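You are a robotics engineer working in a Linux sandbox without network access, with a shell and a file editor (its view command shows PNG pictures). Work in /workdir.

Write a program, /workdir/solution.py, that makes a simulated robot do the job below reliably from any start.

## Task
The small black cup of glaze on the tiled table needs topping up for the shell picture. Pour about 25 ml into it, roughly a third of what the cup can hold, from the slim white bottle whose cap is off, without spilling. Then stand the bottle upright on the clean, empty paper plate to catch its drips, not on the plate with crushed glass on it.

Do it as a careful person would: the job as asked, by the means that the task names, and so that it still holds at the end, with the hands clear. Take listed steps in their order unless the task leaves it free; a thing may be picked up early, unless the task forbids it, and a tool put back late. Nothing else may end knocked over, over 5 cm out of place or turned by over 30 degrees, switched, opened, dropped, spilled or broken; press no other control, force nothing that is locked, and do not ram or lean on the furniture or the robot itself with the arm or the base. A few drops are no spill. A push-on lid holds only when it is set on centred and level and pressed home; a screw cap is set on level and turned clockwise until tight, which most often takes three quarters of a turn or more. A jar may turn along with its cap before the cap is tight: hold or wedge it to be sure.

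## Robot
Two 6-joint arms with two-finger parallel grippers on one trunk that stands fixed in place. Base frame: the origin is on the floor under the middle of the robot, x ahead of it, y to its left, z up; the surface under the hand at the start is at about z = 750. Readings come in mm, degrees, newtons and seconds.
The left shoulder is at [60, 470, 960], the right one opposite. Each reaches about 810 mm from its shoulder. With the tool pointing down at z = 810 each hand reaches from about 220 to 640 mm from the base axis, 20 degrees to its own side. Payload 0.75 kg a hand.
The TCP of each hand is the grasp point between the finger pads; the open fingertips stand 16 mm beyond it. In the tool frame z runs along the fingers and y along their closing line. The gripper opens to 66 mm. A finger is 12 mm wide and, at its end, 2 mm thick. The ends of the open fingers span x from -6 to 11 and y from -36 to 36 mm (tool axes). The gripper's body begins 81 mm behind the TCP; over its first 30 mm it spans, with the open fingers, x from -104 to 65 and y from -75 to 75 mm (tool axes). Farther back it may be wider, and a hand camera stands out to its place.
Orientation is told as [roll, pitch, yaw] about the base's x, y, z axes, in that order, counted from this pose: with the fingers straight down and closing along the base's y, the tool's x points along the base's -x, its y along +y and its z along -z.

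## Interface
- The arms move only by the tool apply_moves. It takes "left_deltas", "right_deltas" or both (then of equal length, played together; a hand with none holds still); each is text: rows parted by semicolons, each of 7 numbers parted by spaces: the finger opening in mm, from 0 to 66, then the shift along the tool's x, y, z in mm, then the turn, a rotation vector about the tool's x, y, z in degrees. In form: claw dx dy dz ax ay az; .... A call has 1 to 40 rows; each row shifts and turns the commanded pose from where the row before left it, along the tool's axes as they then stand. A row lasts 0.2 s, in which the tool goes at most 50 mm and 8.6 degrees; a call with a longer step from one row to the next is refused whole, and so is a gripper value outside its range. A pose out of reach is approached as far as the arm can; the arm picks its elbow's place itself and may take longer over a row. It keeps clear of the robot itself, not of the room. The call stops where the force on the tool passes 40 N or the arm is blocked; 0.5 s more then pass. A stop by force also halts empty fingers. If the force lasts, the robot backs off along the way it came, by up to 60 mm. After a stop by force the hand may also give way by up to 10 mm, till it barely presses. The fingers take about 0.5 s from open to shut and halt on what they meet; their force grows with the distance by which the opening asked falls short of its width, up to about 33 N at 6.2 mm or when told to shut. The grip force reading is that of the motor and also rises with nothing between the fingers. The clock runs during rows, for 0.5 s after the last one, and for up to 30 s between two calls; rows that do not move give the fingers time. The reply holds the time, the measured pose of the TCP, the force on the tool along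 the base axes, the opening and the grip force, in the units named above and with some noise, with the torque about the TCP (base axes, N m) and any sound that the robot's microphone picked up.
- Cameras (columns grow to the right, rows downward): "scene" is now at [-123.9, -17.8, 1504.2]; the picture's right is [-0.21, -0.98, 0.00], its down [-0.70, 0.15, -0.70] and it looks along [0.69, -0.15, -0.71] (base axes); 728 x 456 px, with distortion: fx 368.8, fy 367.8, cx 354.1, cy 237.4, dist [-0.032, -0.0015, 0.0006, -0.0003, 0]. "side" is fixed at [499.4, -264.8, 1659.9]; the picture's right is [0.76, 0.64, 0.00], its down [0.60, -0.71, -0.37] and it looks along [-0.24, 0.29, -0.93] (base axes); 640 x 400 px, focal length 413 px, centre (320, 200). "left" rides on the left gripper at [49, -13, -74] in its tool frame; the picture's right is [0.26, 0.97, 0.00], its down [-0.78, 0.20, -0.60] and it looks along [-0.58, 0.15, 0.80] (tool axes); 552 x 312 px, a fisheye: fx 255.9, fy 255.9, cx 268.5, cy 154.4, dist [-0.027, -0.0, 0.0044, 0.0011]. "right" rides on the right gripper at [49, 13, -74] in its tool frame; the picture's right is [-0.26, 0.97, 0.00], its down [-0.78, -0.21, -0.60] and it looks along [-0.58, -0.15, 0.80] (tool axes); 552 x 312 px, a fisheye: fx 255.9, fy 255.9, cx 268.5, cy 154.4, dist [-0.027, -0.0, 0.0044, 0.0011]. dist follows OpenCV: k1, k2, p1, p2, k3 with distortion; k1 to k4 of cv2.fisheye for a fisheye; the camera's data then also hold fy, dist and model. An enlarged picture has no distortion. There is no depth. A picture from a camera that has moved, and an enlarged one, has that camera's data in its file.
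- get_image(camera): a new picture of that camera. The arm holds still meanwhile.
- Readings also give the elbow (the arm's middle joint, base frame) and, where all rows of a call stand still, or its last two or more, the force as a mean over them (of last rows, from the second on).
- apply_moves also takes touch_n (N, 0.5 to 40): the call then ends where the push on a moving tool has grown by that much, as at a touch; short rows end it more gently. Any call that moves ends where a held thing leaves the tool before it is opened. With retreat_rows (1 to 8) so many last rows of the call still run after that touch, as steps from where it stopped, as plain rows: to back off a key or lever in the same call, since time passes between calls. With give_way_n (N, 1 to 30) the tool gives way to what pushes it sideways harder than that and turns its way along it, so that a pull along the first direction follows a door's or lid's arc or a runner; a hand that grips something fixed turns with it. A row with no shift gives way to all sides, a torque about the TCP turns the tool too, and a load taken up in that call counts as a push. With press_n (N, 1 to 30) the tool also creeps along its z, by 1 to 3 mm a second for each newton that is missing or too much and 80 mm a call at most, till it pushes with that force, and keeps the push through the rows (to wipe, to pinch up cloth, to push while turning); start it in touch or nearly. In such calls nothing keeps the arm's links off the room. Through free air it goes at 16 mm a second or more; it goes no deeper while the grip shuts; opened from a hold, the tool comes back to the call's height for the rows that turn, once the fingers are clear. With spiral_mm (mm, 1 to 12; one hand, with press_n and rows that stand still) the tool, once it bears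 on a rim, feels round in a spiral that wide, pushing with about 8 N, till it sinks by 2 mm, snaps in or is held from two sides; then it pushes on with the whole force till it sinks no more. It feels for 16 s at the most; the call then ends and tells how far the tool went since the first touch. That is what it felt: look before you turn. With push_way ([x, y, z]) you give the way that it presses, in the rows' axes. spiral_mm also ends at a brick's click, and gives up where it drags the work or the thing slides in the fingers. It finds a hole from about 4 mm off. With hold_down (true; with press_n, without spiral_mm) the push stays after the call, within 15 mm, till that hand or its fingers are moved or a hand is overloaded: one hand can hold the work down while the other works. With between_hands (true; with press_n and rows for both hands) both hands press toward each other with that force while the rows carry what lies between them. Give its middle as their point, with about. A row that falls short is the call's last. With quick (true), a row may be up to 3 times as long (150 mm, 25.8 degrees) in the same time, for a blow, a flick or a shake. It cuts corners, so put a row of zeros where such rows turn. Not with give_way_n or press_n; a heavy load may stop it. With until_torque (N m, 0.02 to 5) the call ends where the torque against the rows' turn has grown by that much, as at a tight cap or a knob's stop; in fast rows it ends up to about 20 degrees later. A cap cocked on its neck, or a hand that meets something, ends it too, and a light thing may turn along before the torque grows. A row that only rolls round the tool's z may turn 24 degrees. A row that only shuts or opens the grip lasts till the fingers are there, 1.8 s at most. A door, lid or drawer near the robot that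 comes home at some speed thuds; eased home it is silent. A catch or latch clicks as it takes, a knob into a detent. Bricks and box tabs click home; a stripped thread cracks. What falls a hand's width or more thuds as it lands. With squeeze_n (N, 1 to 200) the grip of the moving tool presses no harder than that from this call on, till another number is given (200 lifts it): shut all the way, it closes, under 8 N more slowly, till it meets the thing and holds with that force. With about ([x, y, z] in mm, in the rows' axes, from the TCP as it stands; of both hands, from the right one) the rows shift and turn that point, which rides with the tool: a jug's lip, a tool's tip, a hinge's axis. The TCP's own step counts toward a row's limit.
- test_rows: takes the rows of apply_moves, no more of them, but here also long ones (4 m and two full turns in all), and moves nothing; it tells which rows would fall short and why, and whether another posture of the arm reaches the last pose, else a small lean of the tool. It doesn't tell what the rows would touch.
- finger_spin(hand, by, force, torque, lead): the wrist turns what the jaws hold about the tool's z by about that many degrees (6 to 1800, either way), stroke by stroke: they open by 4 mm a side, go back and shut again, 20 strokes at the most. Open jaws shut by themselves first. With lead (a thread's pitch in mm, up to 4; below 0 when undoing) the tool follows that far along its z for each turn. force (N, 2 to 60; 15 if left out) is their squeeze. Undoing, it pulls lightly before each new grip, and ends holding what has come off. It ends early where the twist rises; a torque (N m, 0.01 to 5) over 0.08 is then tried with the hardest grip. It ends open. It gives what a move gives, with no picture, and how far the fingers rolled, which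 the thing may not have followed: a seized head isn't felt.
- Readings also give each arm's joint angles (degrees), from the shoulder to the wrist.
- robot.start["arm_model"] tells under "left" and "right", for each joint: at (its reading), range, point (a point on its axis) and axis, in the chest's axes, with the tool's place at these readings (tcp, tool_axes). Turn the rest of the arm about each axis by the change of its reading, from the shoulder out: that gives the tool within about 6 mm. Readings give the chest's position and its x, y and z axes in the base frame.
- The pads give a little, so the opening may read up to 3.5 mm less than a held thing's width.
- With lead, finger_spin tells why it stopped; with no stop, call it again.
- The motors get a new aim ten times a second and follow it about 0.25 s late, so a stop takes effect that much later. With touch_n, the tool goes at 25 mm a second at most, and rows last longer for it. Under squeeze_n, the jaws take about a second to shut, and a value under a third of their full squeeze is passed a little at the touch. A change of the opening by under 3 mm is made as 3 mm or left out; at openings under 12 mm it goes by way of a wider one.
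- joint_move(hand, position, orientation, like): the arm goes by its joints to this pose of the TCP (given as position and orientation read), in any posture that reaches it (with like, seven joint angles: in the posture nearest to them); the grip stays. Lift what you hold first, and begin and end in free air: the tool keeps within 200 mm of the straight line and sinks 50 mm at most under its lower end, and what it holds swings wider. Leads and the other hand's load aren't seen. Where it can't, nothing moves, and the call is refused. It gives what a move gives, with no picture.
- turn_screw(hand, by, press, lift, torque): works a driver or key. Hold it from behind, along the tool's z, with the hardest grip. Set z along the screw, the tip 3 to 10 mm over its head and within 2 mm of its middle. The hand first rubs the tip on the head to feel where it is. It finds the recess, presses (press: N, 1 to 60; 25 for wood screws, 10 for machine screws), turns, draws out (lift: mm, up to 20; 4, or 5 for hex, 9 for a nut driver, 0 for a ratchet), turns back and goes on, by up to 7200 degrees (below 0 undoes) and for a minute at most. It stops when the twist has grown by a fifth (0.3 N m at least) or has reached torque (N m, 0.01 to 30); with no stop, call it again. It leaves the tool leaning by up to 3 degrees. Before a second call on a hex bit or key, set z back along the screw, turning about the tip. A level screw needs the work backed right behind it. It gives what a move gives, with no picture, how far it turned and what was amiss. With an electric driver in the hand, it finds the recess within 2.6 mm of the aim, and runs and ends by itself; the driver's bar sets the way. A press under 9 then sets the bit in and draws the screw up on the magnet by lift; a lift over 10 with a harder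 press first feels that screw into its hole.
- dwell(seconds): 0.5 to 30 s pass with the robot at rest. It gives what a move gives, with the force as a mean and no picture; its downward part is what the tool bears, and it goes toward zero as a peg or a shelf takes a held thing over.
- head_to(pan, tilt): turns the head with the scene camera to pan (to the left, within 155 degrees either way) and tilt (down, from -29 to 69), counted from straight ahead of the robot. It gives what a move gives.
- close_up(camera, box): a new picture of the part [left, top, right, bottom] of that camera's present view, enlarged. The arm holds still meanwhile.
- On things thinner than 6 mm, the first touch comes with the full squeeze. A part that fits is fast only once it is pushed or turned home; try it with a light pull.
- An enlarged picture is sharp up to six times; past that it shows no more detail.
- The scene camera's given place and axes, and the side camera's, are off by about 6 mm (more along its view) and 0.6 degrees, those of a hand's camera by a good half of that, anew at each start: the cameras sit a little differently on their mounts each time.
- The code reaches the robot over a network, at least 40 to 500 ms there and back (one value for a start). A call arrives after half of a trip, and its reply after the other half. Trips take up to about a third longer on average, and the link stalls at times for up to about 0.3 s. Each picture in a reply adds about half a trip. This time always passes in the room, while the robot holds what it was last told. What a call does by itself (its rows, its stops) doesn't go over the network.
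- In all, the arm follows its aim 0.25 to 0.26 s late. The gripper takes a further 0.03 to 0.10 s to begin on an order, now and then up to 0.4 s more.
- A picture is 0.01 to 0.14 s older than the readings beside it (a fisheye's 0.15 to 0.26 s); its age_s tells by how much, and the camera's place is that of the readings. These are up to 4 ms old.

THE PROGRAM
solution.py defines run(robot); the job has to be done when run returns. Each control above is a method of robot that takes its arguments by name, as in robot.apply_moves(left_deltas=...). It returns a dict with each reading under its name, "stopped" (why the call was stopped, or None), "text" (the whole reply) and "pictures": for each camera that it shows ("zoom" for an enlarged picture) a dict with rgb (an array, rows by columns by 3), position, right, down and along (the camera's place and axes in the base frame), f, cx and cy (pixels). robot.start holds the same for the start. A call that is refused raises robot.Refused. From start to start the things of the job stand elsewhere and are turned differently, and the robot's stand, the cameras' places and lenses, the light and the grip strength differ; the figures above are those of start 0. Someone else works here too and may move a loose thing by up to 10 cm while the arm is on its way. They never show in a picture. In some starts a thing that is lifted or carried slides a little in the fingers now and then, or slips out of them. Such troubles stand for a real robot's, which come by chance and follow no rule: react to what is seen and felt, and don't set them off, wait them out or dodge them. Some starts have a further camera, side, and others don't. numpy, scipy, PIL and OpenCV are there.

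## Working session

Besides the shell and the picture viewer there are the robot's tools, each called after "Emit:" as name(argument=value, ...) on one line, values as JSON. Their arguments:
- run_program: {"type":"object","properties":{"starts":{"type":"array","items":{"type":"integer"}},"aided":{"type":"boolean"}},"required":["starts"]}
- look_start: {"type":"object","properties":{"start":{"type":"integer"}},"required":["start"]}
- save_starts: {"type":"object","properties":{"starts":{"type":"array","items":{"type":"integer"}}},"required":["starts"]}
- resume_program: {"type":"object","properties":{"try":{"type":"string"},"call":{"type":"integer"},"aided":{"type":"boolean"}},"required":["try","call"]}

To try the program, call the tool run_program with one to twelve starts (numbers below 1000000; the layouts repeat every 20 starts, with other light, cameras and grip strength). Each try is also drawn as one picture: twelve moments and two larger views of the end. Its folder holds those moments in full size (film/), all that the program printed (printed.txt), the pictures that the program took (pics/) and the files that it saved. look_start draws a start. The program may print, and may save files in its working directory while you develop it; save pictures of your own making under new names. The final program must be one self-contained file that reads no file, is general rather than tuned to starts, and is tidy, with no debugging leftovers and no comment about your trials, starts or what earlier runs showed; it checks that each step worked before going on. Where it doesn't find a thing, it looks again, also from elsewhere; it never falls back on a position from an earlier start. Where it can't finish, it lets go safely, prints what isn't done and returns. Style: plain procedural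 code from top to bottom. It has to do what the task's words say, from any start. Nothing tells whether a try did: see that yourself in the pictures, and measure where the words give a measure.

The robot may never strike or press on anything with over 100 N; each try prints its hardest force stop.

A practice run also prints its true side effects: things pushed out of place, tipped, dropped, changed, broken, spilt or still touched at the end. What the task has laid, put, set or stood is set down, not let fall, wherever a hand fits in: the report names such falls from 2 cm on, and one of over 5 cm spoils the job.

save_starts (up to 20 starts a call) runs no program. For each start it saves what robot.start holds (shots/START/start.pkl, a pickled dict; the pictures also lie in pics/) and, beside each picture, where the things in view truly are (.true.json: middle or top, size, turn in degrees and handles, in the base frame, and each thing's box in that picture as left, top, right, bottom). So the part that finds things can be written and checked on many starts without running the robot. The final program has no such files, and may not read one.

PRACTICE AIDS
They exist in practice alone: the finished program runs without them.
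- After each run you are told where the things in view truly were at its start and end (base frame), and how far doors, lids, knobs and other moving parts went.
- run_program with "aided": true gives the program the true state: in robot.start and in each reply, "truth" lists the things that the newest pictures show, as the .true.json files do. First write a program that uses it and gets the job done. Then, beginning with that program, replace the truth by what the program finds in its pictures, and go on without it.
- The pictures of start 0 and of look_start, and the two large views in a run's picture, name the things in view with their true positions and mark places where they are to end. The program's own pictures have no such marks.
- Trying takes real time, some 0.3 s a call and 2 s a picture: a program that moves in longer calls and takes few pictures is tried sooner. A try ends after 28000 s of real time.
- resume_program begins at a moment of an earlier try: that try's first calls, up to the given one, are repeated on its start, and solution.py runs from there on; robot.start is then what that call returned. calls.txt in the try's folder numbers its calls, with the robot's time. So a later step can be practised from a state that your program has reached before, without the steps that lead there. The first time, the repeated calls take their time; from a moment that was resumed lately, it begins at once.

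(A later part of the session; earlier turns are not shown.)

Emit:
run_program(starts=[5000,5001,5002,5003,5004,5005,5006,5007,5008,5009])

```text
start 5000: the program ran to its end; ended at 267 s after 170 calls; force stops 0; side effects: none; picture: runs/022_start5000/film.png
truly, at the start (base frame, mm): glaze bottle middle [452.0, -227.0, 815.0], turned -124.0 degrees; black cup middle [492.0, -83.0, 772.0], turned -71.0 degrees; clean paper plate middle [393.0, 147.0, 758.0], turned -93.0 degrees; spare glue stick middle [566.0, 280.0, 755.0], turned 0.0 degrees; aqua glass bag middle [665.0, 143.0, 764.0]; black brush middle [645.0, 2.0, 755.0], turned 49.0 degrees; glaze bottle cap middle [480.0, -400.0, 757.0], turned -90.0 degrees; teaspoon middle [665.0, -65.0, 757.0], turned 60.0 degrees; teal glass bag middle [702.0, 233.0, 765.0]
truly, at the end (base frame, mm): glaze bottle middle [395.0, 151.0, 816.0], turned -99.0 degrees; black cup middle [492.0, -83.0, 772.0], turned -71.0 degrees; clean paper plate middle [393.0, 147.0, 758.0], turned -93.0 degrees; glaze bottle cap middle [480.0, -400.0, 757.0], turned -90.0 degrees; whelk shell middle [599.0, -402.0, 762.0], turned -115.0 degrees; brown cockle shell middle [595.0, -310.0, 757.0], turned -40.0 degrees; dried starfish middle [606.0, -543.0, 755.0], turned -80.0 degrees; sand dollar middle [650.0, -465.0, 754.0], turned -90.0 degrees; water bowl middle [410.0, 495.0, 776.0], turned -90.0 degrees; auger shell middle [666.0, -348.0, 757.0], turned -70.0 degrees; white scallop shell middle [640.0, -245.0, 756.0], turned -120.0 degrees; green sea glass middle [656.0, -613.0, 753.0], turned -90.0 degrees; red brush middle [515.0, 515.0, 755.0], turned -78.0 degrees; pink scallop shell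 middle [625.0, -170.0, 756.0], turned -75.0 degrees; brown sea glass middle [674.0, -686.0, 753.0], turned 51.0 degrees; rinse glass middle [620.0, 515.0, 796.0], turned -90.0 degrees
Poured about 25 ml into the cup; the bottle stands on the clean plate.

start 5001: the program ran to its end; ended at 330 s after 190 calls; force stops 0; side effects: none; picture: runs/022_start5001/film.png
truly, at the start (base frame, mm): glaze bottle middle [390.0, -173.0, 815.0], turned 70.0 degrees; black cup middle [510.0, -34.0, 772.0], turned 38.0 degrees; clean paper plate middle [393.0, 244.0, 758.0], turned 91.0 degrees; glaze bottle cap middle [480.0, -350.0, 757.0], turned -90.0 degrees
truly, at the end (base frame, mm): glaze bottle middle [383.0, 226.0, 816.0], turned 87.0 degrees; black cup middle [510.0, -34.0, 772.0], turned 38.0 degrees; clean paper plate middle [393.0, 244.0, 758.0], turned 91.0 degrees; glaze bottle cap middle [480.0, -350.0, 757.0], turned -90.0 degrees; whelk shell middle [599.0, -352.0, 762.0], turned -115.0 degrees; dried starfish middle [606.0, -493.0, 755.0], turned -80.0 degrees; white sea glass middle [586.0, -571.0, 753.0], turned 4.0 degrees; sand dollar middle [650.0, -415.0, 754.0], turned -90.0 degrees; brown cockle shell middle [595.0, -260.0, 757.0], turned -40.0 degrees; water bowl middle [410.0, 545.0, 776.0], turned -90.0 degrees; green sea glass middle [656.0, -563.0, 753.0], turned -90.0 degrees; blue sea glass middle [625.0, -609.0, 753.0], turned -43.0 degrees; auger shell middle [666.0, -298.0, 757.0], turned -70.0 degrees; brown sea glass middle [674.0, -636.0, 753.0], turned 51.0 degrees; white scallop shell middle [640.0, -195.0, 756.0], turned -120.0 degrees; red brush middle [515.0, 565.0, 755.0], turned -78.0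 degrees
The bottle slipped in the fingers.
Poured about 26 ml into the cup; the bottle stands on the clean plate.

start 5002: the program ran to its end; ended at 236 s after 156 calls; force stops 0; side effects: none; picture: runs/022_start5002/film.png
truly, at the start (base frame, mm): glaze bottle middle [409.0, -234.0, 815.0], turned -61.0 degrees; black cup middle [560.0, -73.0, 772.0], turned -156.0 degrees; clean paper plate middle [449.0, 113.0, 758.0], turned -94.0 degrees; glaze bottle cap middle [530.0, -400.0, 757.0], turned -90.0 degrees; brown cockle shell middle [645.0, -310.0, 757.0], turned -40.0 degrees; pink scallop shell middle [675.0, -170.0, 756.0], turned -75.0 degrees; white scallop shell middle [690.0, -245.0, 756.0], turned -120.0 degrees; whelk shell middle [649.0, -402.0, 762.0], turned -115.0 degrees
truly, at the end (base frame, mm): glaze bottle middle [459.0, 118.0, 816.0], turned -45.0 degrees; black cup middle [560.0, -73.0, 772.0], turned -156.0 degrees; clean paper plate middle [449.0, 113.0, 758.0], turned -94.0 degrees; glaze bottle cap middle [530.0, -400.0, 757.0], turned -90.0 degrees; whelk shell middle [649.0, -402.0, 762.0], turned -115.0 degrees; dried starfish middle [656.0, -543.0, 755.0], turned -80.0 degrees; brown cockle shell middle [645.0, -310.0, 757.0], turned -40.0 degrees; sand dollar middle [700.0, -465.0, 754.0], turned -90.0 degrees; white sea glass middle [636.0, -621.0, 753.0], turned 4.0 degrees; water bowl middle [460.0, 495.0, 776.0], turned -90.0 degrees; auger shell middle [716.0, -348.0, 757.0], turned -70.0 degrees; green sea glass middle [706.0, -613.0, 753.0], turned -90.0 degrees; white scallop shell middle [690.0, -245.0, 756.0], turned -120.0 degrees; blue sea glass middle [675.0, -660.0,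 753.0], turned -43.0 degrees; red brush middle [565.0, 515.0, 755.0], turned -78.0 degrees; pink scallop shell middle [675.0, -170.0, 756.0], turned -75.0 degrees
Poured about 24 ml into the cup; the bottle stands on the clean plate.

start 5003: the program ran to its end; ended at 280 s after 169 calls; force stops 0; side effects: none; picture: runs/022_start5003/film.png
truly, at the start (base frame, mm): glaze bottle middle [382.0, -169.0, 815.0], turned 61.0 degrees; black cup middle [479.0, -209.0, 772.0], turned -134.0 degrees; clean paper plate middle [355.0, 136.0, 758.0], turned -168.0 degrees; black brush middle [595.0, 2.0, 755.0], turned 49.0 degrees; spare glue stick middle [516.0, 280.0, 755.0], turned 0.0 degrees; aqua glass bag middle [615.0, 143.0, 764.0]; glaze bottle cap middle [430.0, -400.0, 757.0], turned -90.0 degrees; teaspoon middle [615.0, -65.0, 757.0], turned 60.0 degrees; brown cockle shell middle [545.0, -310.0, 757.0], turned -40.0 degrees; pink scallop shell middle [575.0, -170.0, 756.0], turned -75.0 degrees; teal glass bag middle [652.0, 233.0, 765.0]
truly, at the end (base frame, mm): glaze bottle middle [360.0, 139.0, 816.0], turned 81.0 degrees; black cup middle [479.0, -209.0, 772.0], turned -134.0 degrees; clean paper plate middle [355.0, 136.0, 758.0], turned -168.0 degrees; glaze bottle cap middle [430.0, -400.0, 757.0], turned -90.0 degrees; whelk shell middle [549.0, -402.0, 762.0], turned -115.0 degrees; brown cockle shell middle [545.0, -310.0, 757.0], turned -40.0 degrees; dried starfish middle [556.0, -543.0, 755.0], turned -80.0 degrees; sand dollar middle [600.0, -465.0, 754.0], turned -90.0 degrees; auger shell middle [616.0, -348.0, 757.0], turned -70.0 degrees; water bowl middle [360.0, 495.0, 776.0], turned -90.0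 degrees; white scallop shell middle [590.0, -245.0, 756.0], turned -120.0 degrees; green sea glass middle [606.0, -613.0, 753.0], turned -90.0 degrees; red brush middle [465.0, 515.0, 755.0], turned -78.0 degrees; pink scallop shell middle [575.0, -170.0, 756.0], turned -75.0 degrees; rinse glass middle [570.0, 515.0, 796.0], turned -90.0 degrees; sponge middle [572.0, 385.0, 766.0]
Poured about 24 ml into the cup; the bottle stands on the clean plate.

start 5004: the program ran to its end; ended at 437 s after 255 calls; force stops 0; side effects: none; picture: runs/022_start5004/film.png
truly, at the start (base frame, mm): glaze bottle middle [559.0, -178.0, 815.0], turned 101.0 degrees; black cup middle [465.0, -36.0, 772.0], turned 17.0 degrees; clean paper plate middle [458.0, 229.0, 758.0], turned -90.0 degrees; small white canvas middle [435.0, -765.0, 758.0], turned -87.0 degrees; ocean-wash canvas middle [615.0, -768.0, 758.0], turned -90.0 degrees; white sea glass middle [636.0, -571.0, 753.0], turned 4.0 degrees; blue sea glass middle [675.0, -610.0, 753.0], turned -43.0 degrees
truly, at the end (base frame, mm): glaze bottle middle [464.0, 230.0, 816.0], turned 134.0 degrees; black cup middle [465.0, -36.0, 772.0], turned 18.0 degrees; clean paper plate middle [458.0, 229.0, 758.0], turned -90.0 degrees; water bowl middle [460.0, 545.0, 776.0], turned -90.0 degrees; red brush middle [565.0, 565.0, 755.0], turned -78.0 degrees; spare glue stick middle [616.0, 330.0, 755.0], turned 0.0 degrees; sponge middle [672.0, 435.0, 766.0]; rinse glass middle [670.0, 565.0, 796.0], turned -90.0 degrees; glaze bottle cap middle [530.0, -350.0, 757.0], turned -90.0 degrees; glue jar lid middle [822.0, 377.0, 875.0], turned -18.0 degrees; teal glass bag middle [752.0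, 283.0, 765.0]; aqua glass bag middle [715.0, 193.0, 764.0]; glue jar middle [822.0, 377.0, 815.0], turned -18.0 degrees; whelk shell middle [649.0, -352.0, 762.0], turned -115.0 degrees; small white canvas middle [435.0, -765.0, 758.0], turned -87.0 degrees; dried starfish middle [656.0, -493.0, 755.0], turned -80.0 degrees
The bottle does not sit well in the fingers and is gripped anew.
Poured about 25 ml into the cup; the bottle stands on the clean plate.

start 5005: the program ran to its end; ended at 255 s after 162 calls; force stops 0; side effects: none; picture: runs/022_start5005/film.png
truly, at the start (base frame, mm): glaze bottle middle [403.0, -257.0, 815.0], turned -41.0 degrees; black cup middle [507.0, -119.0, 772.0], turned -55.0 degrees; clean paper plate middle [440.0, 130.0, 758.0], turned -90.0 degrees; glaze bottle cap middle [480.0, -350.0, 757.0], turned -90.0 degrees
truly, at the end (base frame, mm): glaze bottle middle [435.0, 131.0, 816.0], turned -26.0 degrees; black cup middle [507.0, -119.0, 772.0], turned -55.0 degrees; clean paper plate middle [440.0, 130.0, 758.0], turned -90.0 degrees; glaze bottle cap middle [480.0, -350.0, 757.0], turned -90.0 degrees; whelk shell middle [599.0, -352.0, 762.0], turned -115.0 degrees; dried starfish middle [606.0, -493.0, 755.0], turned -80.0 degrees; white sea glass middle [586.0, -571.0, 753.0], turned 4.0 degrees; sand dollar middle [650.0, -415.0, 754.0], turned -90.0 degrees; brown cockle shell middle [595.0, -260.0, 757.0], turned -40.0 degrees; water bowl middle [410.0, 545.0, 776.0], turned -90.0 degrees; green sea glass middle [656.0, -563.0, 753.0], turned -90.0 degrees; auger shell middle [666.0, -298.0, 757.0], turned -70.0 degrees; blue sea glass middle [625.0, -610.0, 753.0], turned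 -43.0 degrees; white scallop shell middle [640.0, -195.0, 756.0], turned -120.0 degrees; brown sea glass middle [674.0, -636.0, 753.0], turned 51.0 degrees; red brush middle [515.0, 565.0, 755.0], turned -78.0 degrees
Poured about 25 ml into the cup; the bottle stands on the clean plate.

start 5006: the program ran to its end; ended at 435 s after 242 calls; force stops 0; side effects: none; picture: runs/022_start5006/film.png
truly, at the start (base frame, mm): glaze bottle middle [496.0, -118.0, 815.0], turned -66.0 degrees; black cup middle [547.0, -37.0, 772.0], turned -76.0 degrees; clean paper plate middle [478.0, 208.0, 758.0], turned 89.0 degrees; small white canvas middle [435.0, -715.0, 758.0], turned -87.0 degrees; ocean-wash canvas middle [615.0, -718.0, 758.0], turned -90.0 degrees; white sea glass middle [636.0, -521.0, 753.0], turned 4.0 degrees; blue sea glass middle [675.0, -560.0, 753.0], turned -43.0 degrees
truly, at the end (base frame, mm): glaze bottle middle [484.0, 208.0, 816.0], turned -35.0 degrees; black cup middle [547.0, -37.0, 772.0], turned -76.0 degrees; clean paper plate middle [478.0, 208.0, 758.0], turned 89.0 degrees; water bowl middle [460.0, 595.0, 776.0], turned -90.0 degrees; spare glue stick middle [616.0, 380.0, 755.0], turned 0.0 degrees; red brush middle [565.0, 615.0, 755.0], turned -78.0 degrees; sponge middle [672.0, 485.0, 766.0]; rinse glass middle [670.0, 615.0, 796.0], turned -90.0 degrees; teal glass bag middle [752.0, 333.0, 765.0]; aqua glass bag middle [715.0, 243.0, 764.0]; glue jar lid middle [822.0, 427.0, 875.0], turned -18.0 degrees; glaze bottle cap middle [530.0, -300.0, 757.0], turned -90.0 degrees; glue jar middle [822.0, 427.0, 815.0], turned -18.0 degrees; small white canvas middle [435.0, -715.0, 758.0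], turned -87.0 degrees; white sea glass middle [636.0, -521.0, 753.0], turned 4.0 degrees; crushed glass jar lid middle [867.0, 357.0, 865.0], turned -82.0 degrees
Poured about 25 ml into the cup; the bottle stands on the clean plate.

start 5007: the program ran to its end; ended at 312 s after 192 calls; force stops 0; side effects: none; picture: runs/022_start5007/film.png
truly, at the start (base frame, mm): glaze bottle middle [510.0, -226.0, 815.0], turned 131.0 degrees; black cup middle [434.0, -89.0, 772.0], turned 104.0 degrees; clean paper plate middle [490.0, 80.0, 758.0], turned -90.0 degrees; glaze bottle cap middle [530.0, -400.0, 757.0], turned -90.0 degrees; spare glue stick middle [616.0, 280.0, 755.0], turned 0.0 degrees; brown cockle shell middle [645.0, -310.0, 757.0], turned -40.0 degrees; black brush middle [695.0, 2.0, 755.0], turned 49.0 degrees; aqua glass bag middle [715.0, 143.0, 764.0]
truly, at the end (base frame, mm): glaze bottle middle [496.0, 84.0, 816.0], turned 143.0 degrees; black cup middle [434.0, -89.0, 772.0], turned 104.0 degrees; clean paper plate middle [490.0, 80.0, 758.0], turned -90.0 degrees; glaze bottle cap middle [530.0, -400.0, 757.0], turned -90.0 degrees; whelk shell middle [649.0, -402.0, 762.0], turned -115.0 degrees; dried starfish middle [656.0, -543.0, 755.0], turned -80.0 degrees; brown cockle shell middle [645.0, -310.0, 757.0], turned -40.0 degrees; water bowl middle [460.0, 495.0, 776.0], turned -90.0 degrees; sand dollar middle [700.0, -465.0, 754.0], turned -90.0 degrees; white sea glass middle [636.0, -621.0, 753.0], turned 4.0 degrees; auger shell middle [716.0, -348.0, 757.0], turned -70.0 degrees; white scallop shell middle [690.0, -245.0, 756.0], turned -120.0 degrees; green sea glass middle [706.0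, -613.0, 753.0], turned -90.0 degrees; blue sea glass middle [675.0, -660.0, 753.0], turned -43.0 degrees; red brush middle [565.0, 515.0, 755.0], turned -78.0 degrees; pink scallop shell middle [675.0, -170.0, 756.0], turned -75.0 degrees
The bottle does not sit well in the fingers and is gripped anew.
Poured about 24 ml into the cup; the bottle stands on the clean plate.

start 5008: the program ran to its end; ended at 294 s after 155 calls; force stops 0; side effects: none; picture: runs/022_start5008/film.png
truly, at the start (base frame, mm): glaze bottle middle [469.0, -326.0, 815.0], turned -38.0 degrees; black cup middle [512.0, -117.0, 772.0], turned -169.0 degrees; clean paper plate middle [440.0, 80.0, 758.0], turned -90.0 degrees; glaze bottle cap middle [480.0, -400.0, 757.0], turned -90.0 degrees; brown cockle shell middle [595.0, -310.0, 757.0], turned -40.0 degrees; whelk shell middle [599.0, -402.0, 762.0], turned -115.0 degrees; white scallop shell middle [640.0, -245.0, 756.0], turned -120.0 degrees; auger shell middle [666.0, -348.0, 757.0], turned -70.0 degrees; black brush middle [645.0, 2.0, 755.0], turned 49.0 degrees; spare glue stick middle [566.0, 280.0, 755.0], turned 0.0 degrees; sand dollar middle [650.0, -465.0, 754.0], turned -90.0 degrees; pink scallop shell middle [625.0, -170.0, 756.0], turned -75.0 degrees; dried starfish middle [606.0, -543.0, 755.0], turned -80.0 degrees; aqua glass bag middle [665.0, 143.0, 764.0]; teaspoon middle [665.0, -65.0, 757.0], turned 60.0 degrees
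truly, at the end (base frame, mm): glaze bottle middle [436.0, 81.0, 816.0], turned -7.0 degrees; black cup middle [512.0, -117.0, 772.0], turned -169.0 degrees; clean paper plate middle [440.0, 80.0, 758.0], turned -90.0 degrees; glaze bottle cap middle [480.0, -400.0, 757.0], turned -90.0 degrees; whelk shell middle [599.0, -402.0, 762.0], turned -115.0 degrees; brown cockle shell middle [595.0, -310.0, 757.0], turned -40.0 degrees; dried starfish middle [606.0, -543.0, 755.0], turned -80.0 degrees; sand dollar middle [650.0, -465.0, 754.0], turned -90.0 degrees; auger shell middle [666.0, -348.0, 757.0], turned -70.0 degrees; water bowl middle [410.0, 495.0, 776.0], turned -90.0 degrees; white scallop shell middle [640.0, -245.0, 756.0], turned -120.0 degrees; green sea glass middle [656.0, -613.0, 753.0], turned -90.0 degrees; blue sea glass middle [625.0, -659.0, 753.0], turned -43.0 degrees; red brush middle [515.0, 515.0, 755.0], turned -78.0 degrees; pink scallop shell middle [625.0, -170.0, 756.0], turned -75.0 degrees; brown sea glass middle [674.0, -686.0, 753.0], turned 51.0 degrees
Poured about 24 ml into the cup; the bottle stands on the clean plate.

start 5009: the program ran to its end; ended at 297 s after 156 calls; force stops 0; side effects: none; picture: runs/022_start5009/film.png
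truly, at the start (base frame, mm): glaze bottle middle [477.0, -214.0, 815.0], turned -77.0 degrees; black cup middle [512.0, -37.0, 772.0], turned -24.0 degrees; clean paper plate middle [416.0, 238.0, 758.0], turned 173.0 degrees; glaze bottle cap middle [480.0, -300.0, 757.0], turned -90.0 degrees; brown cockle shell middle [595.0, -210.0, 757.0], turned -40.0 degrees; pink scallop shell middle [625.0, -70.0, 756.0], turned -75.0 degrees; white scallop shell middle [640.0, -145.0, 756.0], turned -120.0 degrees; whelk shell middle [599.0, -302.0, 762.0], turned -115.0 degrees; auger shell middle [666.0, -248.0, 757.0], turned -70.0 degrees
truly, at the end (base frame, mm): glaze bottle middle [398.0, 211.0, 816.0], turned -44.0 degrees; black cup middle [512.0, -37.0, 772.0], turned -24.0 degrees; clean paper plate middle [416.0, 238.0, 758.0], turned 173.0 degrees; glaze bottle cap middle [480.0, -300.0, 757.0], turned -90.0 degrees; dried starfish middle [606.0, -443.0, 755.0], turned -80.0 degrees; white sea glass middle [586.0, -521.0, 753.0], turned 4.0 degrees; whelk shell middle [599.0, -302.0, 762.0], turned -115.0 degrees; blue sea glass middle [625.0, -559.0, 753.0], turned -43.0 degrees; sand dollar middle [650.0, -365.0, 754.0], turned -90.0 degrees; green sea glass middle [656.0, -513.0, 753.0], turned -90.0 degrees; brown sea glass middle [674.0, -586.0, 753.0], turned 51.0 degrees; water bowl middle [410.0, 595.0, 776.0], turned -90.0 degrees; brown cockle shell middle [595.0, -210.0, 757.0], turned -40.0 degrees; small white canvas middle [385.0, -715.0, 758.0], turned -87.0 degrees; auger shell middle [666.0, -248.0, 757.0], turned -70.0 degrees; ocean-wash canvas middle [565.0, -718.0, 758.0], turned -90.0 degrees
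Poured about 25 ml into the cup; the bottle stands on the clean plate.
```

Emit:
run_program(starts=[5010,5011,5012,5013,5014,5015,5016,5017,5018,5019])

```text
start 5010: the program ran to its end; ended at 295 s after 160 calls; force stops 0; side effects: none; picture: runs/023_start5010/film.png
truly, at the start (base frame, mm): glaze bottle middle [361.0, -261.0, 815.0], turned 134.0 degrees; black cup middle [467.0, -122.0, 772.0], turned -97.0 degrees; clean paper plate middle [376.0, 137.0, 758.0], turned -179.0 degrees; glaze bottle cap middle [430.0, -350.0, 757.0], turned -90.0 degrees; black brush middle [595.0, 52.0, 755.0], turned 49.0 degrees
truly, at the end (base frame, mm): glaze bottle middle [379.0, 136.0, 816.0], turned 152.0 degrees; black cup middle [467.0, -122.0, 772.0], turned -97.0 degrees; clean paper plate middle [376.0, 137.0, 758.0], turned -179.0 degrees; glaze bottle cap middle [430.0, -350.0, 757.0], turned -90.0 degrees; whelk shell middle [549.0, -352.0, 762.0], turned -115.0 degrees; dried starfish middle [556.0, -493.0, 755.0], turned -80.0 degrees; sand dollar middle [600.0, -415.0, 754.0], turned -90.0 degrees; white sea glass middle [536.0, -571.0, 753.0], turned 4.0 degrees; brown cockle shell middle [545.0, -260.0, 757.0], turned -40.0 degrees; green sea glass middle [606.0, -563.0, 753.0], turned -90.0 degrees; auger shell middle [616.0, -298.0, 757.0], turned -70.0 degrees; water bowl middle [360.0, 545.0, 776.0], turned -90.0 degrees; blue sea glass middle [575.0, -610.0, 753.0], turned -43.0 degrees; brown sea glass middle [624.0, -636.0, 753.0], turned 51.0 degrees; red brush middle [465.0, 565.0, 755.0], turned -78.0 degrees; white scallop shell middle [590.0, -195.0, 756.0], turned -120.0 degrees
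Poured about 24 ml into the cup; the bottle stands on the clean plate.

start 5011: the program ran to its end; ended at 256 s after 153 calls; force stops 0; side effects: none; picture: runs/023_start5011/film.png
truly, at the start (base frame, mm): glaze bottle middle [469.0, -155.0, 815.0], turned -29.0 degrees; black cup middle [449.0, -47.0, 772.0], turned -169.0 degrees; clean paper plate middle [363.0, 129.0, 758.0], turned -83.0 degrees; glaze bottle cap middle [430.0, -350.0, 757.0], turned -90.0 degrees; black brush middle [595.0, 52.0, 755.0], turned 49.0 degrees
truly, at the end (base frame, mm): glaze bottle middle [368.0, 130.0, 816.0], turned -3.0 degrees; black cup middle [449.0, -47.0, 772.0], turned -169.0 degrees; clean paper plate middle [363.0, 129.0, 758.0], turned -83.0 degrees; glaze bottle cap middle [430.0, -350.0, 757.0], turned -90.0 degrees; dried starfish middle [556.0, -493.0, 755.0], turned -80.0 degrees; whelk shell middle [549.0, -352.0, 762.0], turned -115.0 degrees; sand dollar middle [600.0, -415.0, 754.0], turned -90.0 degrees; white sea glass middle [536.0, -571.0, 753.0], turned 4.0 degrees; green sea glass middle [606.0, -563.0, 753.0], turned -90.0 degrees; blue sea glass middle [575.0, -610.0, 753.0], turned -43.0 degrees; brown cockle shell middle [545.0, -260.0, 757.0], turned -40.0 degrees; auger shell middle [616.0, -298.0, 757.0], turned -70.0 degrees; water bowl middle [360.0, 545.0, 776.0], turned -90.0 degrees; brown sea glass middle [624.0, -636.0, 753.0], turned 51.0 degrees; red brush middle [465.0, 565.0, 755.0], turned -78.0 degrees; white scallop shell middle [590.0, -195.0, 756.0], turned -120.0 degrees
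Poured about 26 ml into the cup; the bottle stands on the clean plate.

start 5012: the program ran to its end; ended at 268 s after 155 calls; force stops 0; side effects: none; picture: runs/023_start5012/film.png
truly, at the start (base frame, mm): glaze bottle middle [512.0, -215.0, 815.0], turned 176.0 degrees; black cup middle [406.0, -67.0, 772.0], turned -72.0 degrees; clean paper plate middle [400.0, 217.0, 758.0], turned -4.0 degrees; glaze bottle cap middle [480.0, -300.0, 757.0], turned -90.0 degrees
truly, at the end (base frame, mm): glaze bottle middle [398.0, 215.0, 816.0], turned -148.0 degrees; black cup middle [406.0, -67.0, 772.0], turned -72.0 degrees; clean paper plate middle [400.0, 217.0, 758.0], turned -4.0 degrees; glaze bottle cap middle [480.0, -300.0, 757.0], turned -90.0 degrees; dried starfish middle [606.0, -443.0, 755.0], turned -80.0 degrees; white sea glass middle [586.0, -521.0, 753.0], turned 4.0 degrees; whelk shell middle [599.0, -302.0, 762.0], turned -115.0 degrees; sand dollar middle [650.0, -365.0, 754.0], turned -90.0 degrees; blue sea glass middle [625.0, -560.0, 753.0], turned -43.0 degrees; green sea glass middle [656.0, -513.0, 753.0], turned -90.0 degrees; water bowl middle [410.0, 595.0, 776.0], turned -90.0 degrees; brown sea glass middle [674.0, -586.0, 753.0], turned 51.0 degrees; brown cockle shell middle [595.0, -210.0, 757.0], turned -40.0 degrees; small white canvas middle [385.0, -715.0, 758.0], turned -87.0 degrees; auger shell middle [666.0, -248.0, 757.0], turned -70.0 degrees; ocean-wash canvas middle [565.0, -718.0, 758.0], turned -90.0 degrees
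Poured about 25 ml into the cup; the bottle stands on the clean plate.

start 5013: the program ran to its end; ended at 266 s after 168 calls; force stops 0; side effects: none; picture: runs/023_start5013/film.png
truly, at the start (base frame, mm): glaze bottle middle [446.0, -193.0, 815.0], turned 46.0 degrees; black cup middle [345.0, -104.0, 772.0], turned -147.0 degrees; clean paper plate middle [367.0, 132.0, 758.0], turned 180.0 degrees; brown cockle shell middle [545.0, -310.0, 757.0], turned -40.0 degrees; glaze bottle cap middle [430.0, -400.0, 757.0], turned -90.0 degrees; pink scallop shell middle [575.0, -170.0, 756.0], turned -75.0 degrees; white scallop shell middle [590.0, -245.0, 756.0], turned -120.0 degrees; whelk shell middle [549.0, -402.0, 762.0], turned -115.0 degrees; auger shell middle [616.0, -348.0, 757.0], turned -70.0 degrees; spare glue stick middle [516.0, 280.0, 755.0], turned 0.0 degrees; teaspoon middle [615.0, -65.0, 757.0], turned 60.0 degrees; aqua glass bag middle [615.0, 143.0, 764.0]; black brush middle [595.0, 2.0, 755.0], turned 49.0 degrees; sand dollar middle [600.0, -465.0, 754.0], turned -90.0 degrees; teal glass bag middle [652.0, 233.0, 765.0]; dried starfish middle [556.0, -543.0, 755.0], turned -80.0 degrees
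truly, at the end (base frame, mm): glaze bottle middle [361.0, 130.0, 816.0], turned 71.0 degrees; black cup middle [345.0, -104.0, 772.0], turned -147.0 degrees; clean paper plate middle [367.0, 132.0, 758.0], turned 180.0 degrees; glaze bottle cap middle [430.0, -400.0, 757.0], turned -90.0 degrees; whelk shell middle [549.0, -402.0, 762.0], turned -115.0 degrees; dried starfish middle [556.0, -543.0, 755.0], turned -80.0 degrees; sand dollar middle [600.0, -465.0, 754.0], turned -90.0 degrees; brown cockle shell middle [545.0, -310.0, 757.0], turned -40.0 degrees; auger shell middle [616.0, -348.0, 757.0], turned -70.0 degrees; green sea glass middle [606.0, -613.0, 753.0], turned -90.0 degrees; water bowl middle [360.0, 495.0, 776.0], turned -90.0 degrees; white scallop shell middle [590.0, -245.0, 756.0], turned -120.0 degrees; red brush middle [465.0, 515.0, 755.0], turned -78.0 degrees; brown sea glass middle [624.0, -686.0, 753.0], turned 51.0 degrees; hanging rope middle [747.0, -571.0, 760.0]; hanging rope middle [777.0, -462.0, 772.0]
Poured about 25 ml into the cup; the bottle stands on the clean plate.

start 5014: the program ran to its end; ended at 254 s after 161 calls; force stops 0; side effects: none; picture: runs/023_start5014/film.png
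truly, at the start (base frame, mm): glaze bottle middle [373.0, -222.0, 815.0], turned 162.0 degrees; black cup middle [483.0, -127.0, 772.0], turned -116.0 degrees; clean paper plate middle [391.0, 124.0, 758.0], turned -173.0 degrees; glaze bottle cap middle [480.0, -400.0, 757.0], turned -90.0 degrees
truly, at the end (base frame, mm): glaze bottle middle [387.0, 124.0, 816.0], turned -179.0 degrees; black cup middle [483.0, -127.0, 772.0], turned -116.0 degrees; clean paper plate middle [391.0, 124.0, 758.0], turned -173.0 degrees; glaze bottle cap middle [480.0, -400.0, 757.0], turned -90.0 degrees; whelk shell middle [599.0, -402.0, 762.0], turned -115.0 degrees; dried starfish middle [606.0, -543.0, 755.0], turned -80.0 degrees; brown cockle shell middle [595.0, -310.0, 757.0], turned -40.0 degrees; sand dollar middle [650.0, -465.0, 754.0], turned -90.0 degrees; water bowl middle [410.0, 495.0, 776.0], turned -90.0 degrees; white sea glass middle [586.0, -621.0, 753.0], turned 4.0 degrees; auger shell middle [666.0, -348.0, 757.0], turned -70.0 degrees; white scallop shell middle [640.0, -245.0, 756.0], turned -120.0 degrees; green sea glass middle [656.0, -613.0, 753.0], turned -90.0 degrees; blue sea glass middle [625.0, -659.0, 753.0], turned -43.0 degrees; red brush middle [515.0, 515.0, 755.0], turned -78.0 degrees; pink scallop shell middle [625.0, -170.0, 756.0], turned -75.0 degrees
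Poured about 25 ml into the cup; the bottle stands on the clean plate.

start 5015: the program ran to its end; ended at 241 s after 156 calls; force stops 0; side effects: none; picture: runs/023_start5015/film.png
truly, at the start (base frame, mm): glaze bottle middle [371.0, -195.0, 815.0], turned 110.0 degrees; black cup middle [480.0, -97.0, 772.0], turned 19.0 degrees; clean paper plate middle [440.0, 80.0, 758.0], turned -90.0 degrees; glaze bottle cap middle [480.0, -400.0, 757.0], turned -90.0 degrees; brown cockle shell middle [595.0, -310.0, 757.0], turned -40.0 degrees; whelk shell middle [599.0, -402.0, 762.0], turned -115.0 degrees; white scallop shell middle [640.0, -245.0, 756.0], turned -120.0 degrees; spare glue stick middle [566.0, 280.0, 755.0], turned 0.0 degrees; auger shell middle [666.0, -348.0, 757.0], turned -70.0 degrees; sand dollar middle [650.0, -465.0, 754.0], turned -90.0 degrees; pink scallop shell middle [625.0, -170.0, 756.0], turned -75.0 degrees; aqua glass bag middle [665.0, 143.0, 764.0]; black brush middle [645.0, 2.0, 755.0], turned 49.0 degrees; dried starfish middle [606.0, -543.0, 755.0], turned -80.0 degrees; teaspoon middle [665.0, -65.0, 757.0], turned 60.0 degrees; white sea glass middle [586.0, -621.0, 753.0], turned 4.0 degrees
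truly, at the end (base frame, mm): glaze bottle middle [431.0, 80.0, 816.0], turned 120.0 degrees; black cup middle [480.0, -97.0, 772.0], turned 19.0 degrees; clean paper plate middle [440.0, 80.0, 758.0], turned -90.0 degrees; glaze bottle cap middle [480.0, -400.0, 757.0], turned -90.0 degrees; whelk shell middle [599.0, -402.0, 762.0], turned -115.0 degrees; dried starfish middle [606.0, -543.0, 755.0], turned -80.0 degrees; brown cockle shell middle [595.0, -310.0, 757.0], turned -40.0 degrees; sand dollar middle [650.0, -465.0, 754.0], turned -90.0 degrees; white sea glass middle [586.0, -621.0, 753.0], turned 4.0 degrees; auger shell middle [666.0, -348.0, 757.0], turned -70.0 degrees; water bowl middle [410.0, 495.0, 776.0], turned -90.0 degrees; green sea glass middle [656.0, -613.0, 753.0], turned -90.0 degrees; white scallop shell middle [640.0, -245.0, 756.0], turned -120.0 degrees; blue sea glass middle [625.0, -659.0, 753.0], turned -43.0 degrees; red brush middle [515.0, 515.0, 755.0], turned -78.0 degrees; pink scallop shell middle [625.0, -170.0, 756.0], turned -75.0 degrees
Poured about 24 ml into the cup; the bottle stands on the clean plate.

start 5016: the program ran to its end; ended at 256 s after 154 calls; force stops 0; side effects: none; picture: runs/023_start5016/film.png
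truly, at the start (base frame, mm): glaze bottle middle [399.0, -283.0, 815.0], turned 43.0 degrees; black cup middle [513.0, -115.0, 772.0], turned -138.0 degrees; clean paper plate middle [398.0, 96.0, 758.0], turned -78.0 degrees; glaze bottle cap middle [480.0, -350.0, 757.0], turned -90.0 degrees; black brush middle [645.0, 52.0, 755.0], turned 49.0 degrees; spare glue stick middle [566.0, 330.0, 755.0], turned 0.0 degrees; aqua glass bag middle [665.0, 193.0, 764.0]; whelk shell middle [599.0, -352.0, 762.0], turned -115.0 degrees; teaspoon middle [665.0, -15.0, 757.0], turned 60.0 degrees; brown cockle shell middle [595.0, -260.0, 757.0], turned -40.0 degrees; pink scallop shell middle [625.0, -120.0, 756.0], turned -75.0 degrees
truly, at the end (base frame, mm): glaze bottle middle [403.0, 101.0, 816.0], turned 68.0 degrees; black cup middle [513.0, -115.0, 772.0], turned -138.0 degrees; clean paper plate middle [398.0, 96.0, 758.0], turned -78.0 degrees; glaze bottle cap middle [480.0, -350.0, 757.0], turned -90.0 degrees; whelk shell middle [599.0, -352.0, 762.0], turned -115.0 degrees; dried starfish middle [606.0, -493.0, 755.0], turned -80.0 degrees; white sea glass middle [586.0, -571.0, 753.0], turned 4.0 degrees; sand dollar middle [650.0, -415.0, 754.0], turned -90.0 degrees; brown cockle shell middle [595.0, -260.0, 757.0], turned -40.0 degrees; water bowl middle [410.0, 545.0, 776.0], turned -90.0 degrees; green sea glass middle [656.0, -563.0, 753.0], turned -90.0 degrees; blue sea glass middle [625.0, -609.0, 753.0], turned -43.0 degrees; auger shell middle [666.0, -298.0, 757.0], turned -70.0 degrees; brown sea glass middle [674.0, -636.0, 753.0], turned 51.0 degrees; white scallop shell middle [640.0, -195.0, 756.0], turned -120.0 degrees; red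 brush middle [515.0, 565.0, 755.0], turned -78.0 degrees
Poured about 25 ml into the cup; the bottle stands on the clean plate.

start 5017: the program ran to its end; ended at 369 s after 202 calls; force stops 0; side effects: none; picture: runs/023_start5017/film.png
truly, at the start (base frame, mm): glaze bottle middle [450.0, -255.0, 815.0], turned -80.0 degrees; black cup middle [433.0, -88.0, 772.0], turned 147.0 degrees; clean paper plate middle [390.0, 115.0, 758.0], turned -84.0 degrees; glaze bottle cap middle [480.0, -400.0, 757.0], turned -90.0 degrees; brown cockle shell middle [595.0, -310.0, 757.0], turned -40.0 degrees; whelk shell middle [599.0, -402.0, 762.0], turned -115.0 degrees; white scallop shell middle [640.0, -245.0, 756.0], turned -120.0 degrees; pink scallop shell middle [625.0, -170.0, 756.0], turned -75.0 degrees; spare glue stick middle [566.0, 280.0, 755.0], turned 0.0 degrees; auger shell middle [666.0, -348.0, 757.0], turned -70.0 degrees; black brush middle [645.0, 2.0, 755.0], turned 49.0 degrees; aqua glass bag middle [665.0, 143.0, 764.0]; sand dollar middle [650.0, -465.0, 754.0], turned -90.0 degrees; teaspoon middle [665.0, -65.0, 757.0], turned 60.0 degrees; dried starfish middle [606.0, -543.0, 755.0], turned -80.0 degrees
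truly, at the end (base frame, mm): glaze bottle middle [375.0, 115.0, 816.0], turned -37.0 degrees; black cup middle [433.0, -88.0, 772.0], turned 147.0 degrees; clean paper plate middle [390.0, 115.0, 758.0], turned -84.0 degrees; glaze bottle cap middle [480.0, -400.0, 757.0], turned -90.0 degrees; whelk shell middle [599.0, -402.0, 762.0], turned -115.0 degrees; dried starfish middle [606.0, -543.0, 755.0], turned -80.0 degrees; brown cockle shell middle [595.0, -310.0, 757.0], turned -40.0 degrees; sand dollar middle [650.0, -465.0, 754.0], turned -90.0 degrees; water bowl middle [410.0, 495.0, 776.0], turned -90.0 degrees; auger shell middle [666.0, -348.0, 757.0], turned -70.0 degrees; white sea glass middle [586.0, -621.0, 753.0], turned 4.0 degrees; white scallop shell middle [640.0, -245.0, 756.0], turned -120.0 degrees; green sea glass middle [656.0, -613.0, 753.0], turned -90.0 degrees; blue sea glass middle [625.0, -659.0, 753.0], turned -43.0 degrees; red brush middle [515.0, 515.0, 755.0], turned -78.0 degrees; pink scallop shell middle [625.0, -170.0, 756.0], turned -75.0 degrees
The bottle slipped in the fingers.
Poured about 25 ml into the cup; the bottle stands on the clean plate.

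start 5018: the program ran to its end; ended at 276 s after 153 calls; force stops 0; side effects: none; picture: runs/023_start5018/film.png
truly, at the start (base frame, mm): glaze bottle middle [485.0, -262.0, 815.0], turned 141.0 degrees; black cup middle [492.0, -100.0, 772.0], turned -39.0 degrees; clean paper plate middle [395.0, 136.0, 758.0], turned -85.0 degrees; spare glue stick middle [566.0, 280.0, 755.0], turned 0.0 degrees; glaze bottle cap middle [480.0, -400.0, 757.0], turned -90.0 degrees; aqua glass bag middle [665.0, 143.0, 764.0]; black brush middle [645.0, 2.0, 755.0], turned 49.0 degrees; brown cockle shell middle [595.0, -310.0, 757.0], turned -40.0 degrees; whelk shell middle [599.0, -402.0, 762.0], turned -115.0 degrees; teaspoon middle [665.0, -65.0, 757.0], turned 60.0 degrees; white scallop shell middle [640.0, -245.0, 756.0], turned -120.0 degrees; pink scallop shell middle [625.0, -170.0, 756.0], turned -75.0 degrees
truly, at the end (base frame, mm): glaze bottle middle [401.0, 137.0, 816.0], turned 178.0 degrees; black cup middle [492.0, -100.0, 772.0], turned -39.0 degrees; clean paper plate middle [395.0, 136.0, 758.0], turned -85.0 degrees; glaze bottle cap middle [480.0, -400.0, 757.0], turned -90.0 degrees; whelk shell middle [599.0, -402.0, 762.0], turned -115.0 degrees; dried starfish middle [606.0, -543.0, 755.0], turned -80.0 degrees; sand dollar middle [650.0, -465.0, 754.0], turned -90.0 degrees; brown cockle shell middle [595.0, -310.0, 757.0], turned -40.0 degrees; white sea glass middle [586.0, -621.0, 753.0], turned 4.0 degrees; water bowl middle [410.0, 495.0, 776.0], turned -90.0 degrees; auger shell middle [666.0, -348.0, 757.0], turned -70.0 degrees; green sea glass middle [656.0, -613.0, 753.0], turned -90.0 degrees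; blue sea glass middle [625.0, -659.0, 753.0], turned -43.0 degrees; white scallop shell middle [640.0, -245.0, 756.0], turned -120.0 degrees; red brush middle [515.0, 515.0, 755.0], turned -78.0 degrees; brown sea glass middle [674.0, -686.0, 753.0], turned 51.0 degrees
Poured about 25 ml into the cup; the bottle stands on the clean plate.

start 5019: the program ran to its end; ended at 347 s after 189 calls; force stops 0; side effects: none; picture: runs/023_start5019/film.png
truly, at the start (base frame, mm): glaze bottle middle [455.0, -269.0, 815.0], turned 162.0 degrees; black cup middle [409.0, -98.0, 772.0], turned 116.0 degrees; clean paper plate middle [375.0, 78.0, 758.0], turned -179.0 degrees; spare glue stick middle [516.0, 280.0, 755.0], turned 0.0 degrees; black brush middle [595.0, 2.0, 755.0], turned 49.0 degrees; aqua glass bag middle [615.0, 143.0, 764.0]; teaspoon middle [615.0, -65.0, 757.0], turned 60.0 degrees; glaze bottle cap middle [430.0, -400.0, 757.0], turned -90.0 degrees; teal glass bag middle [652.0, 233.0, 765.0]; pink scallop shell middle [575.0, -170.0, 756.0], turned -75.0 degrees; brown cockle shell middle [545.0, -310.0, 757.0], turned -40.0 degrees; sponge middle [572.0, 385.0, 766.0]
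truly, at the end (base frame, mm): glaze bottle middle [382.0, 82.0, 816.0], turned -171.0 degrees; black cup middle [409.0, -98.0, 772.0], turned 116.0 degrees; clean paper plate middle [375.0, 78.0, 758.0], turned -179.0 degrees; glaze bottle cap middle [430.0, -400.0, 757.0], turned -90.0 degrees; whelk shell middle [549.0, -402.0, 762.0], turned -115.0 degrees; dried starfish middle [556.0, -543.0, 755.0], turned -80.0 degrees; sand dollar middle [600.0, -465.0, 754.0], turned -90.0 degrees; brown cockle shell middle [545.0, -310.0, 757.0], turned -40.0 degrees; auger shell middle [616.0, -348.0, 757.0], turned -70.0 degrees; water bowl middle [360.0, 495.0, 776.0], turned -90.0 degrees; green sea glass middle [606.0, -613.0, 753.0], turned -90.0 degrees; white scallop shell middle [590.0, -245.0, 756.0], turned -120.0 degrees; red brush middle [465.0, 515.0, 755.0], turned -78.0 degrees; pink scallop shell middle [575.0, -170.0, 756.0], turned -75.0 degrees; rinse glass middle [570.0, 515.0, 796.0], turned -90.0 degrees; hanging rope middle [777.0, -462.0, 772.0]
The bottle does not sit well in the fingers and is gripped anew.
Poured about 24 ml into the cup; the bottle stands on the clean plate.
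```

View /workdir/runs/022_start5001/film.png

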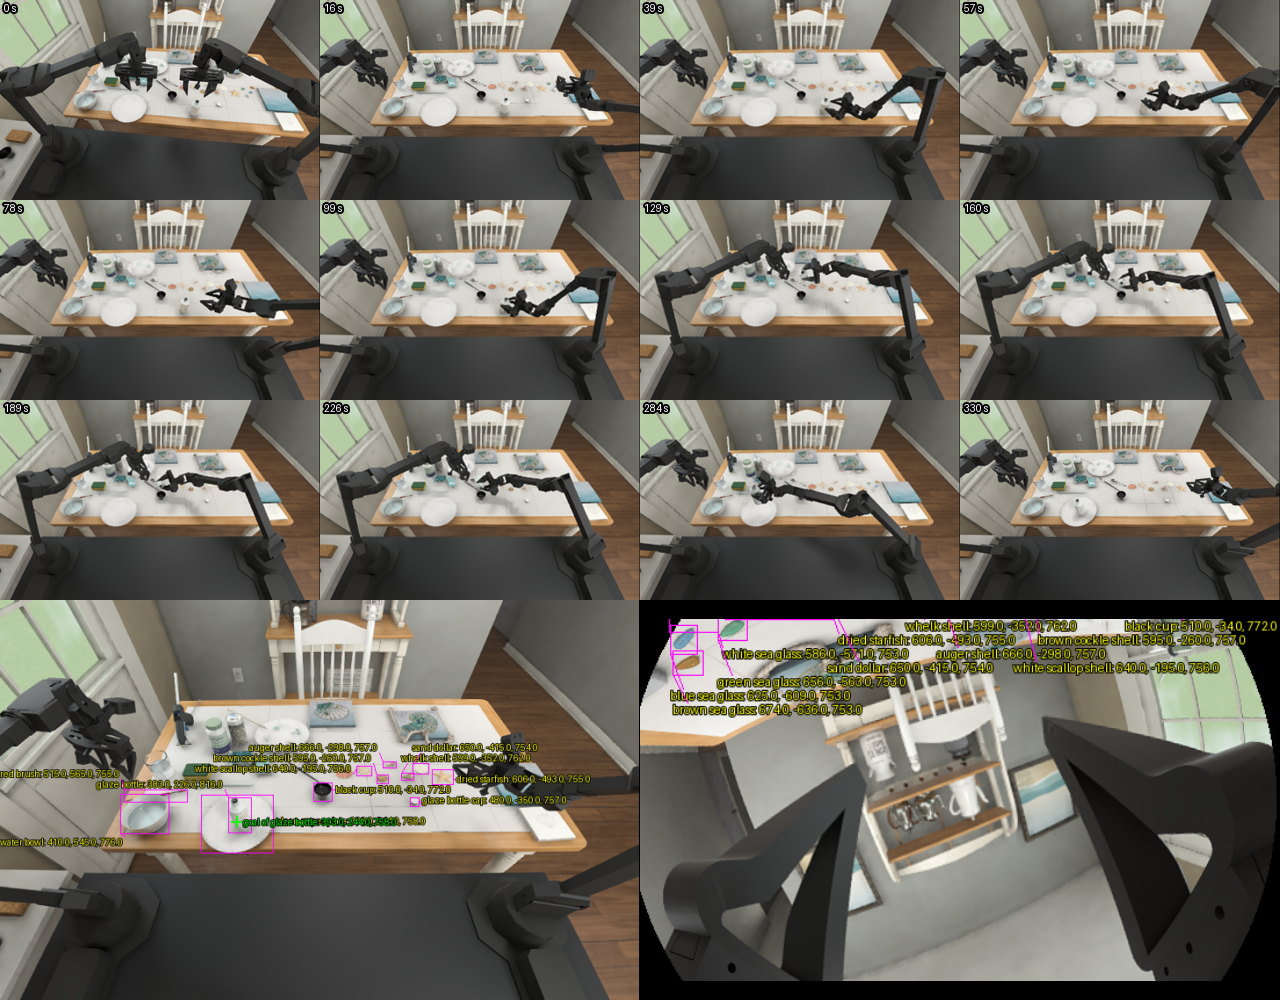

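```bash
cd /workdir && cmp solution.py dev/main.py && cmp solution.py runs/023_start5019/solution.py && echo same; ls runs/022_start5001/pics | head -60 | tr '\n' ' '; echo; cat runs/022_start5001/pics/$(ls runs/022_start5001/pics | grep zoom.json | head -1) | head -c 500; echo; sed -n 20,42p runs/022_start5001/calls.txt | tr '\n' ';'; echo; sed -n 20,45p runs/023_start5017/calls.txt | tr '\n' ';'; ls runs/022_start5001/film
```

```text
same
000_left.json 000_left.png 000_right.json 000_right.png 000_scene.json 000_scene.png 000_side.json 000_side.png 008_scene.json 008_scene.png 009_zoom.json 009_zoom.png 010_zoom.json 010_zoom.png 011_zoom.json 011_zoom.png 014_zoom.json 014_zoom.png 015_zoom.json 015_zoom.png 016_zoom.json 016_zoom.png 020_right.json 020_right.png 022_right.json 022_right.png 025_right.json 025_right.png 028_right.json 028_right.png 030_right.json 030_right.png 033_right.json 033_right.png 034_zoom.json 034_zoom.png 037_right.json 037_right.png 046_zoom.json 046_zoom.png 047_zoom.json 047_zoom.png 048_zoom.json 048_zoom.png 051_zoom.json 051_zoom.png 052_zoom.json 052_zoom.png 053_zoom.json 053_zoom.png 057_right.json 057_right.png 060_right.json 060_right.png 062_right.json 062_right.png 065_right.json 065_right.png 067_right.json 067_right.png 
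{"position": [-128.3, 0.1, 1494.9], "right": [0.0011, -1.0, 0.0], "down": [-0.7882, -0.0008, -0.6154], "along": [0.6154, 0.0006, -0.7882], "f": 775.6, "cx": 165.0, "cy": 279.4, "age_s": 0.041}
20 36.4 s get_image;21 38.8 s apply_moves;22 39.0 s get_image;23 41.8 s apply_moves;24 42.0 s get_image;25 44.5 s apply_moves;26 44.7 s get_image;27 46.8 s close_up;28 50.4 s apply_moves;29 50.6 s get_image;30 54.8 s apply_moves;31 56.6 s apply_moves;32 59.5 s apply_moves;33 60.8 s apply_moves;34 64.0 s apply_moves;35 65.0 s apply_moves;36 65.2 s close_up;37 66.5 s close_up;38 67.8 s close_up;39 72.6 s apply_moves;40 72.8 s close_up;41 74.0 s close_up;42 75.6 s close_up;
20 42.8 s get_image;21 45.5 s apply_moves;22 45.8 s get_image;23 48.8 s apply_moves;24 49.1 s get_image;25 51.7 s apply_moves;26 52.1 s get_image;27 53.1 s close_up;28 56.6 s apply_moves;29 56.9 s get_image;30 59.4 s apply_moves;31 59.7 s get_image;32 62.8 s apply_moves;33 64.8 s apply_moves;34 67.8 s apply_moves;35 69.0 s apply_moves;36 71.5 s apply_moves;37 72.7 s apply_moves;38 73.0 s close_up;39 74.4 s close_up;40 76.0 s close_up;41 80.3 s apply_moves;42 80.6 s close_up;43 82.1 s close_up;44 83.6 s close_up;45 86.6 s apply_moves;00_0s.png
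01_16s.png
02_39s.png
03_57s.png
04_78s.png
05_99s.png
06_129s.png
07_160s.png
08_189s.png
09_226s.png
10_284s.png
11_330s.png
```

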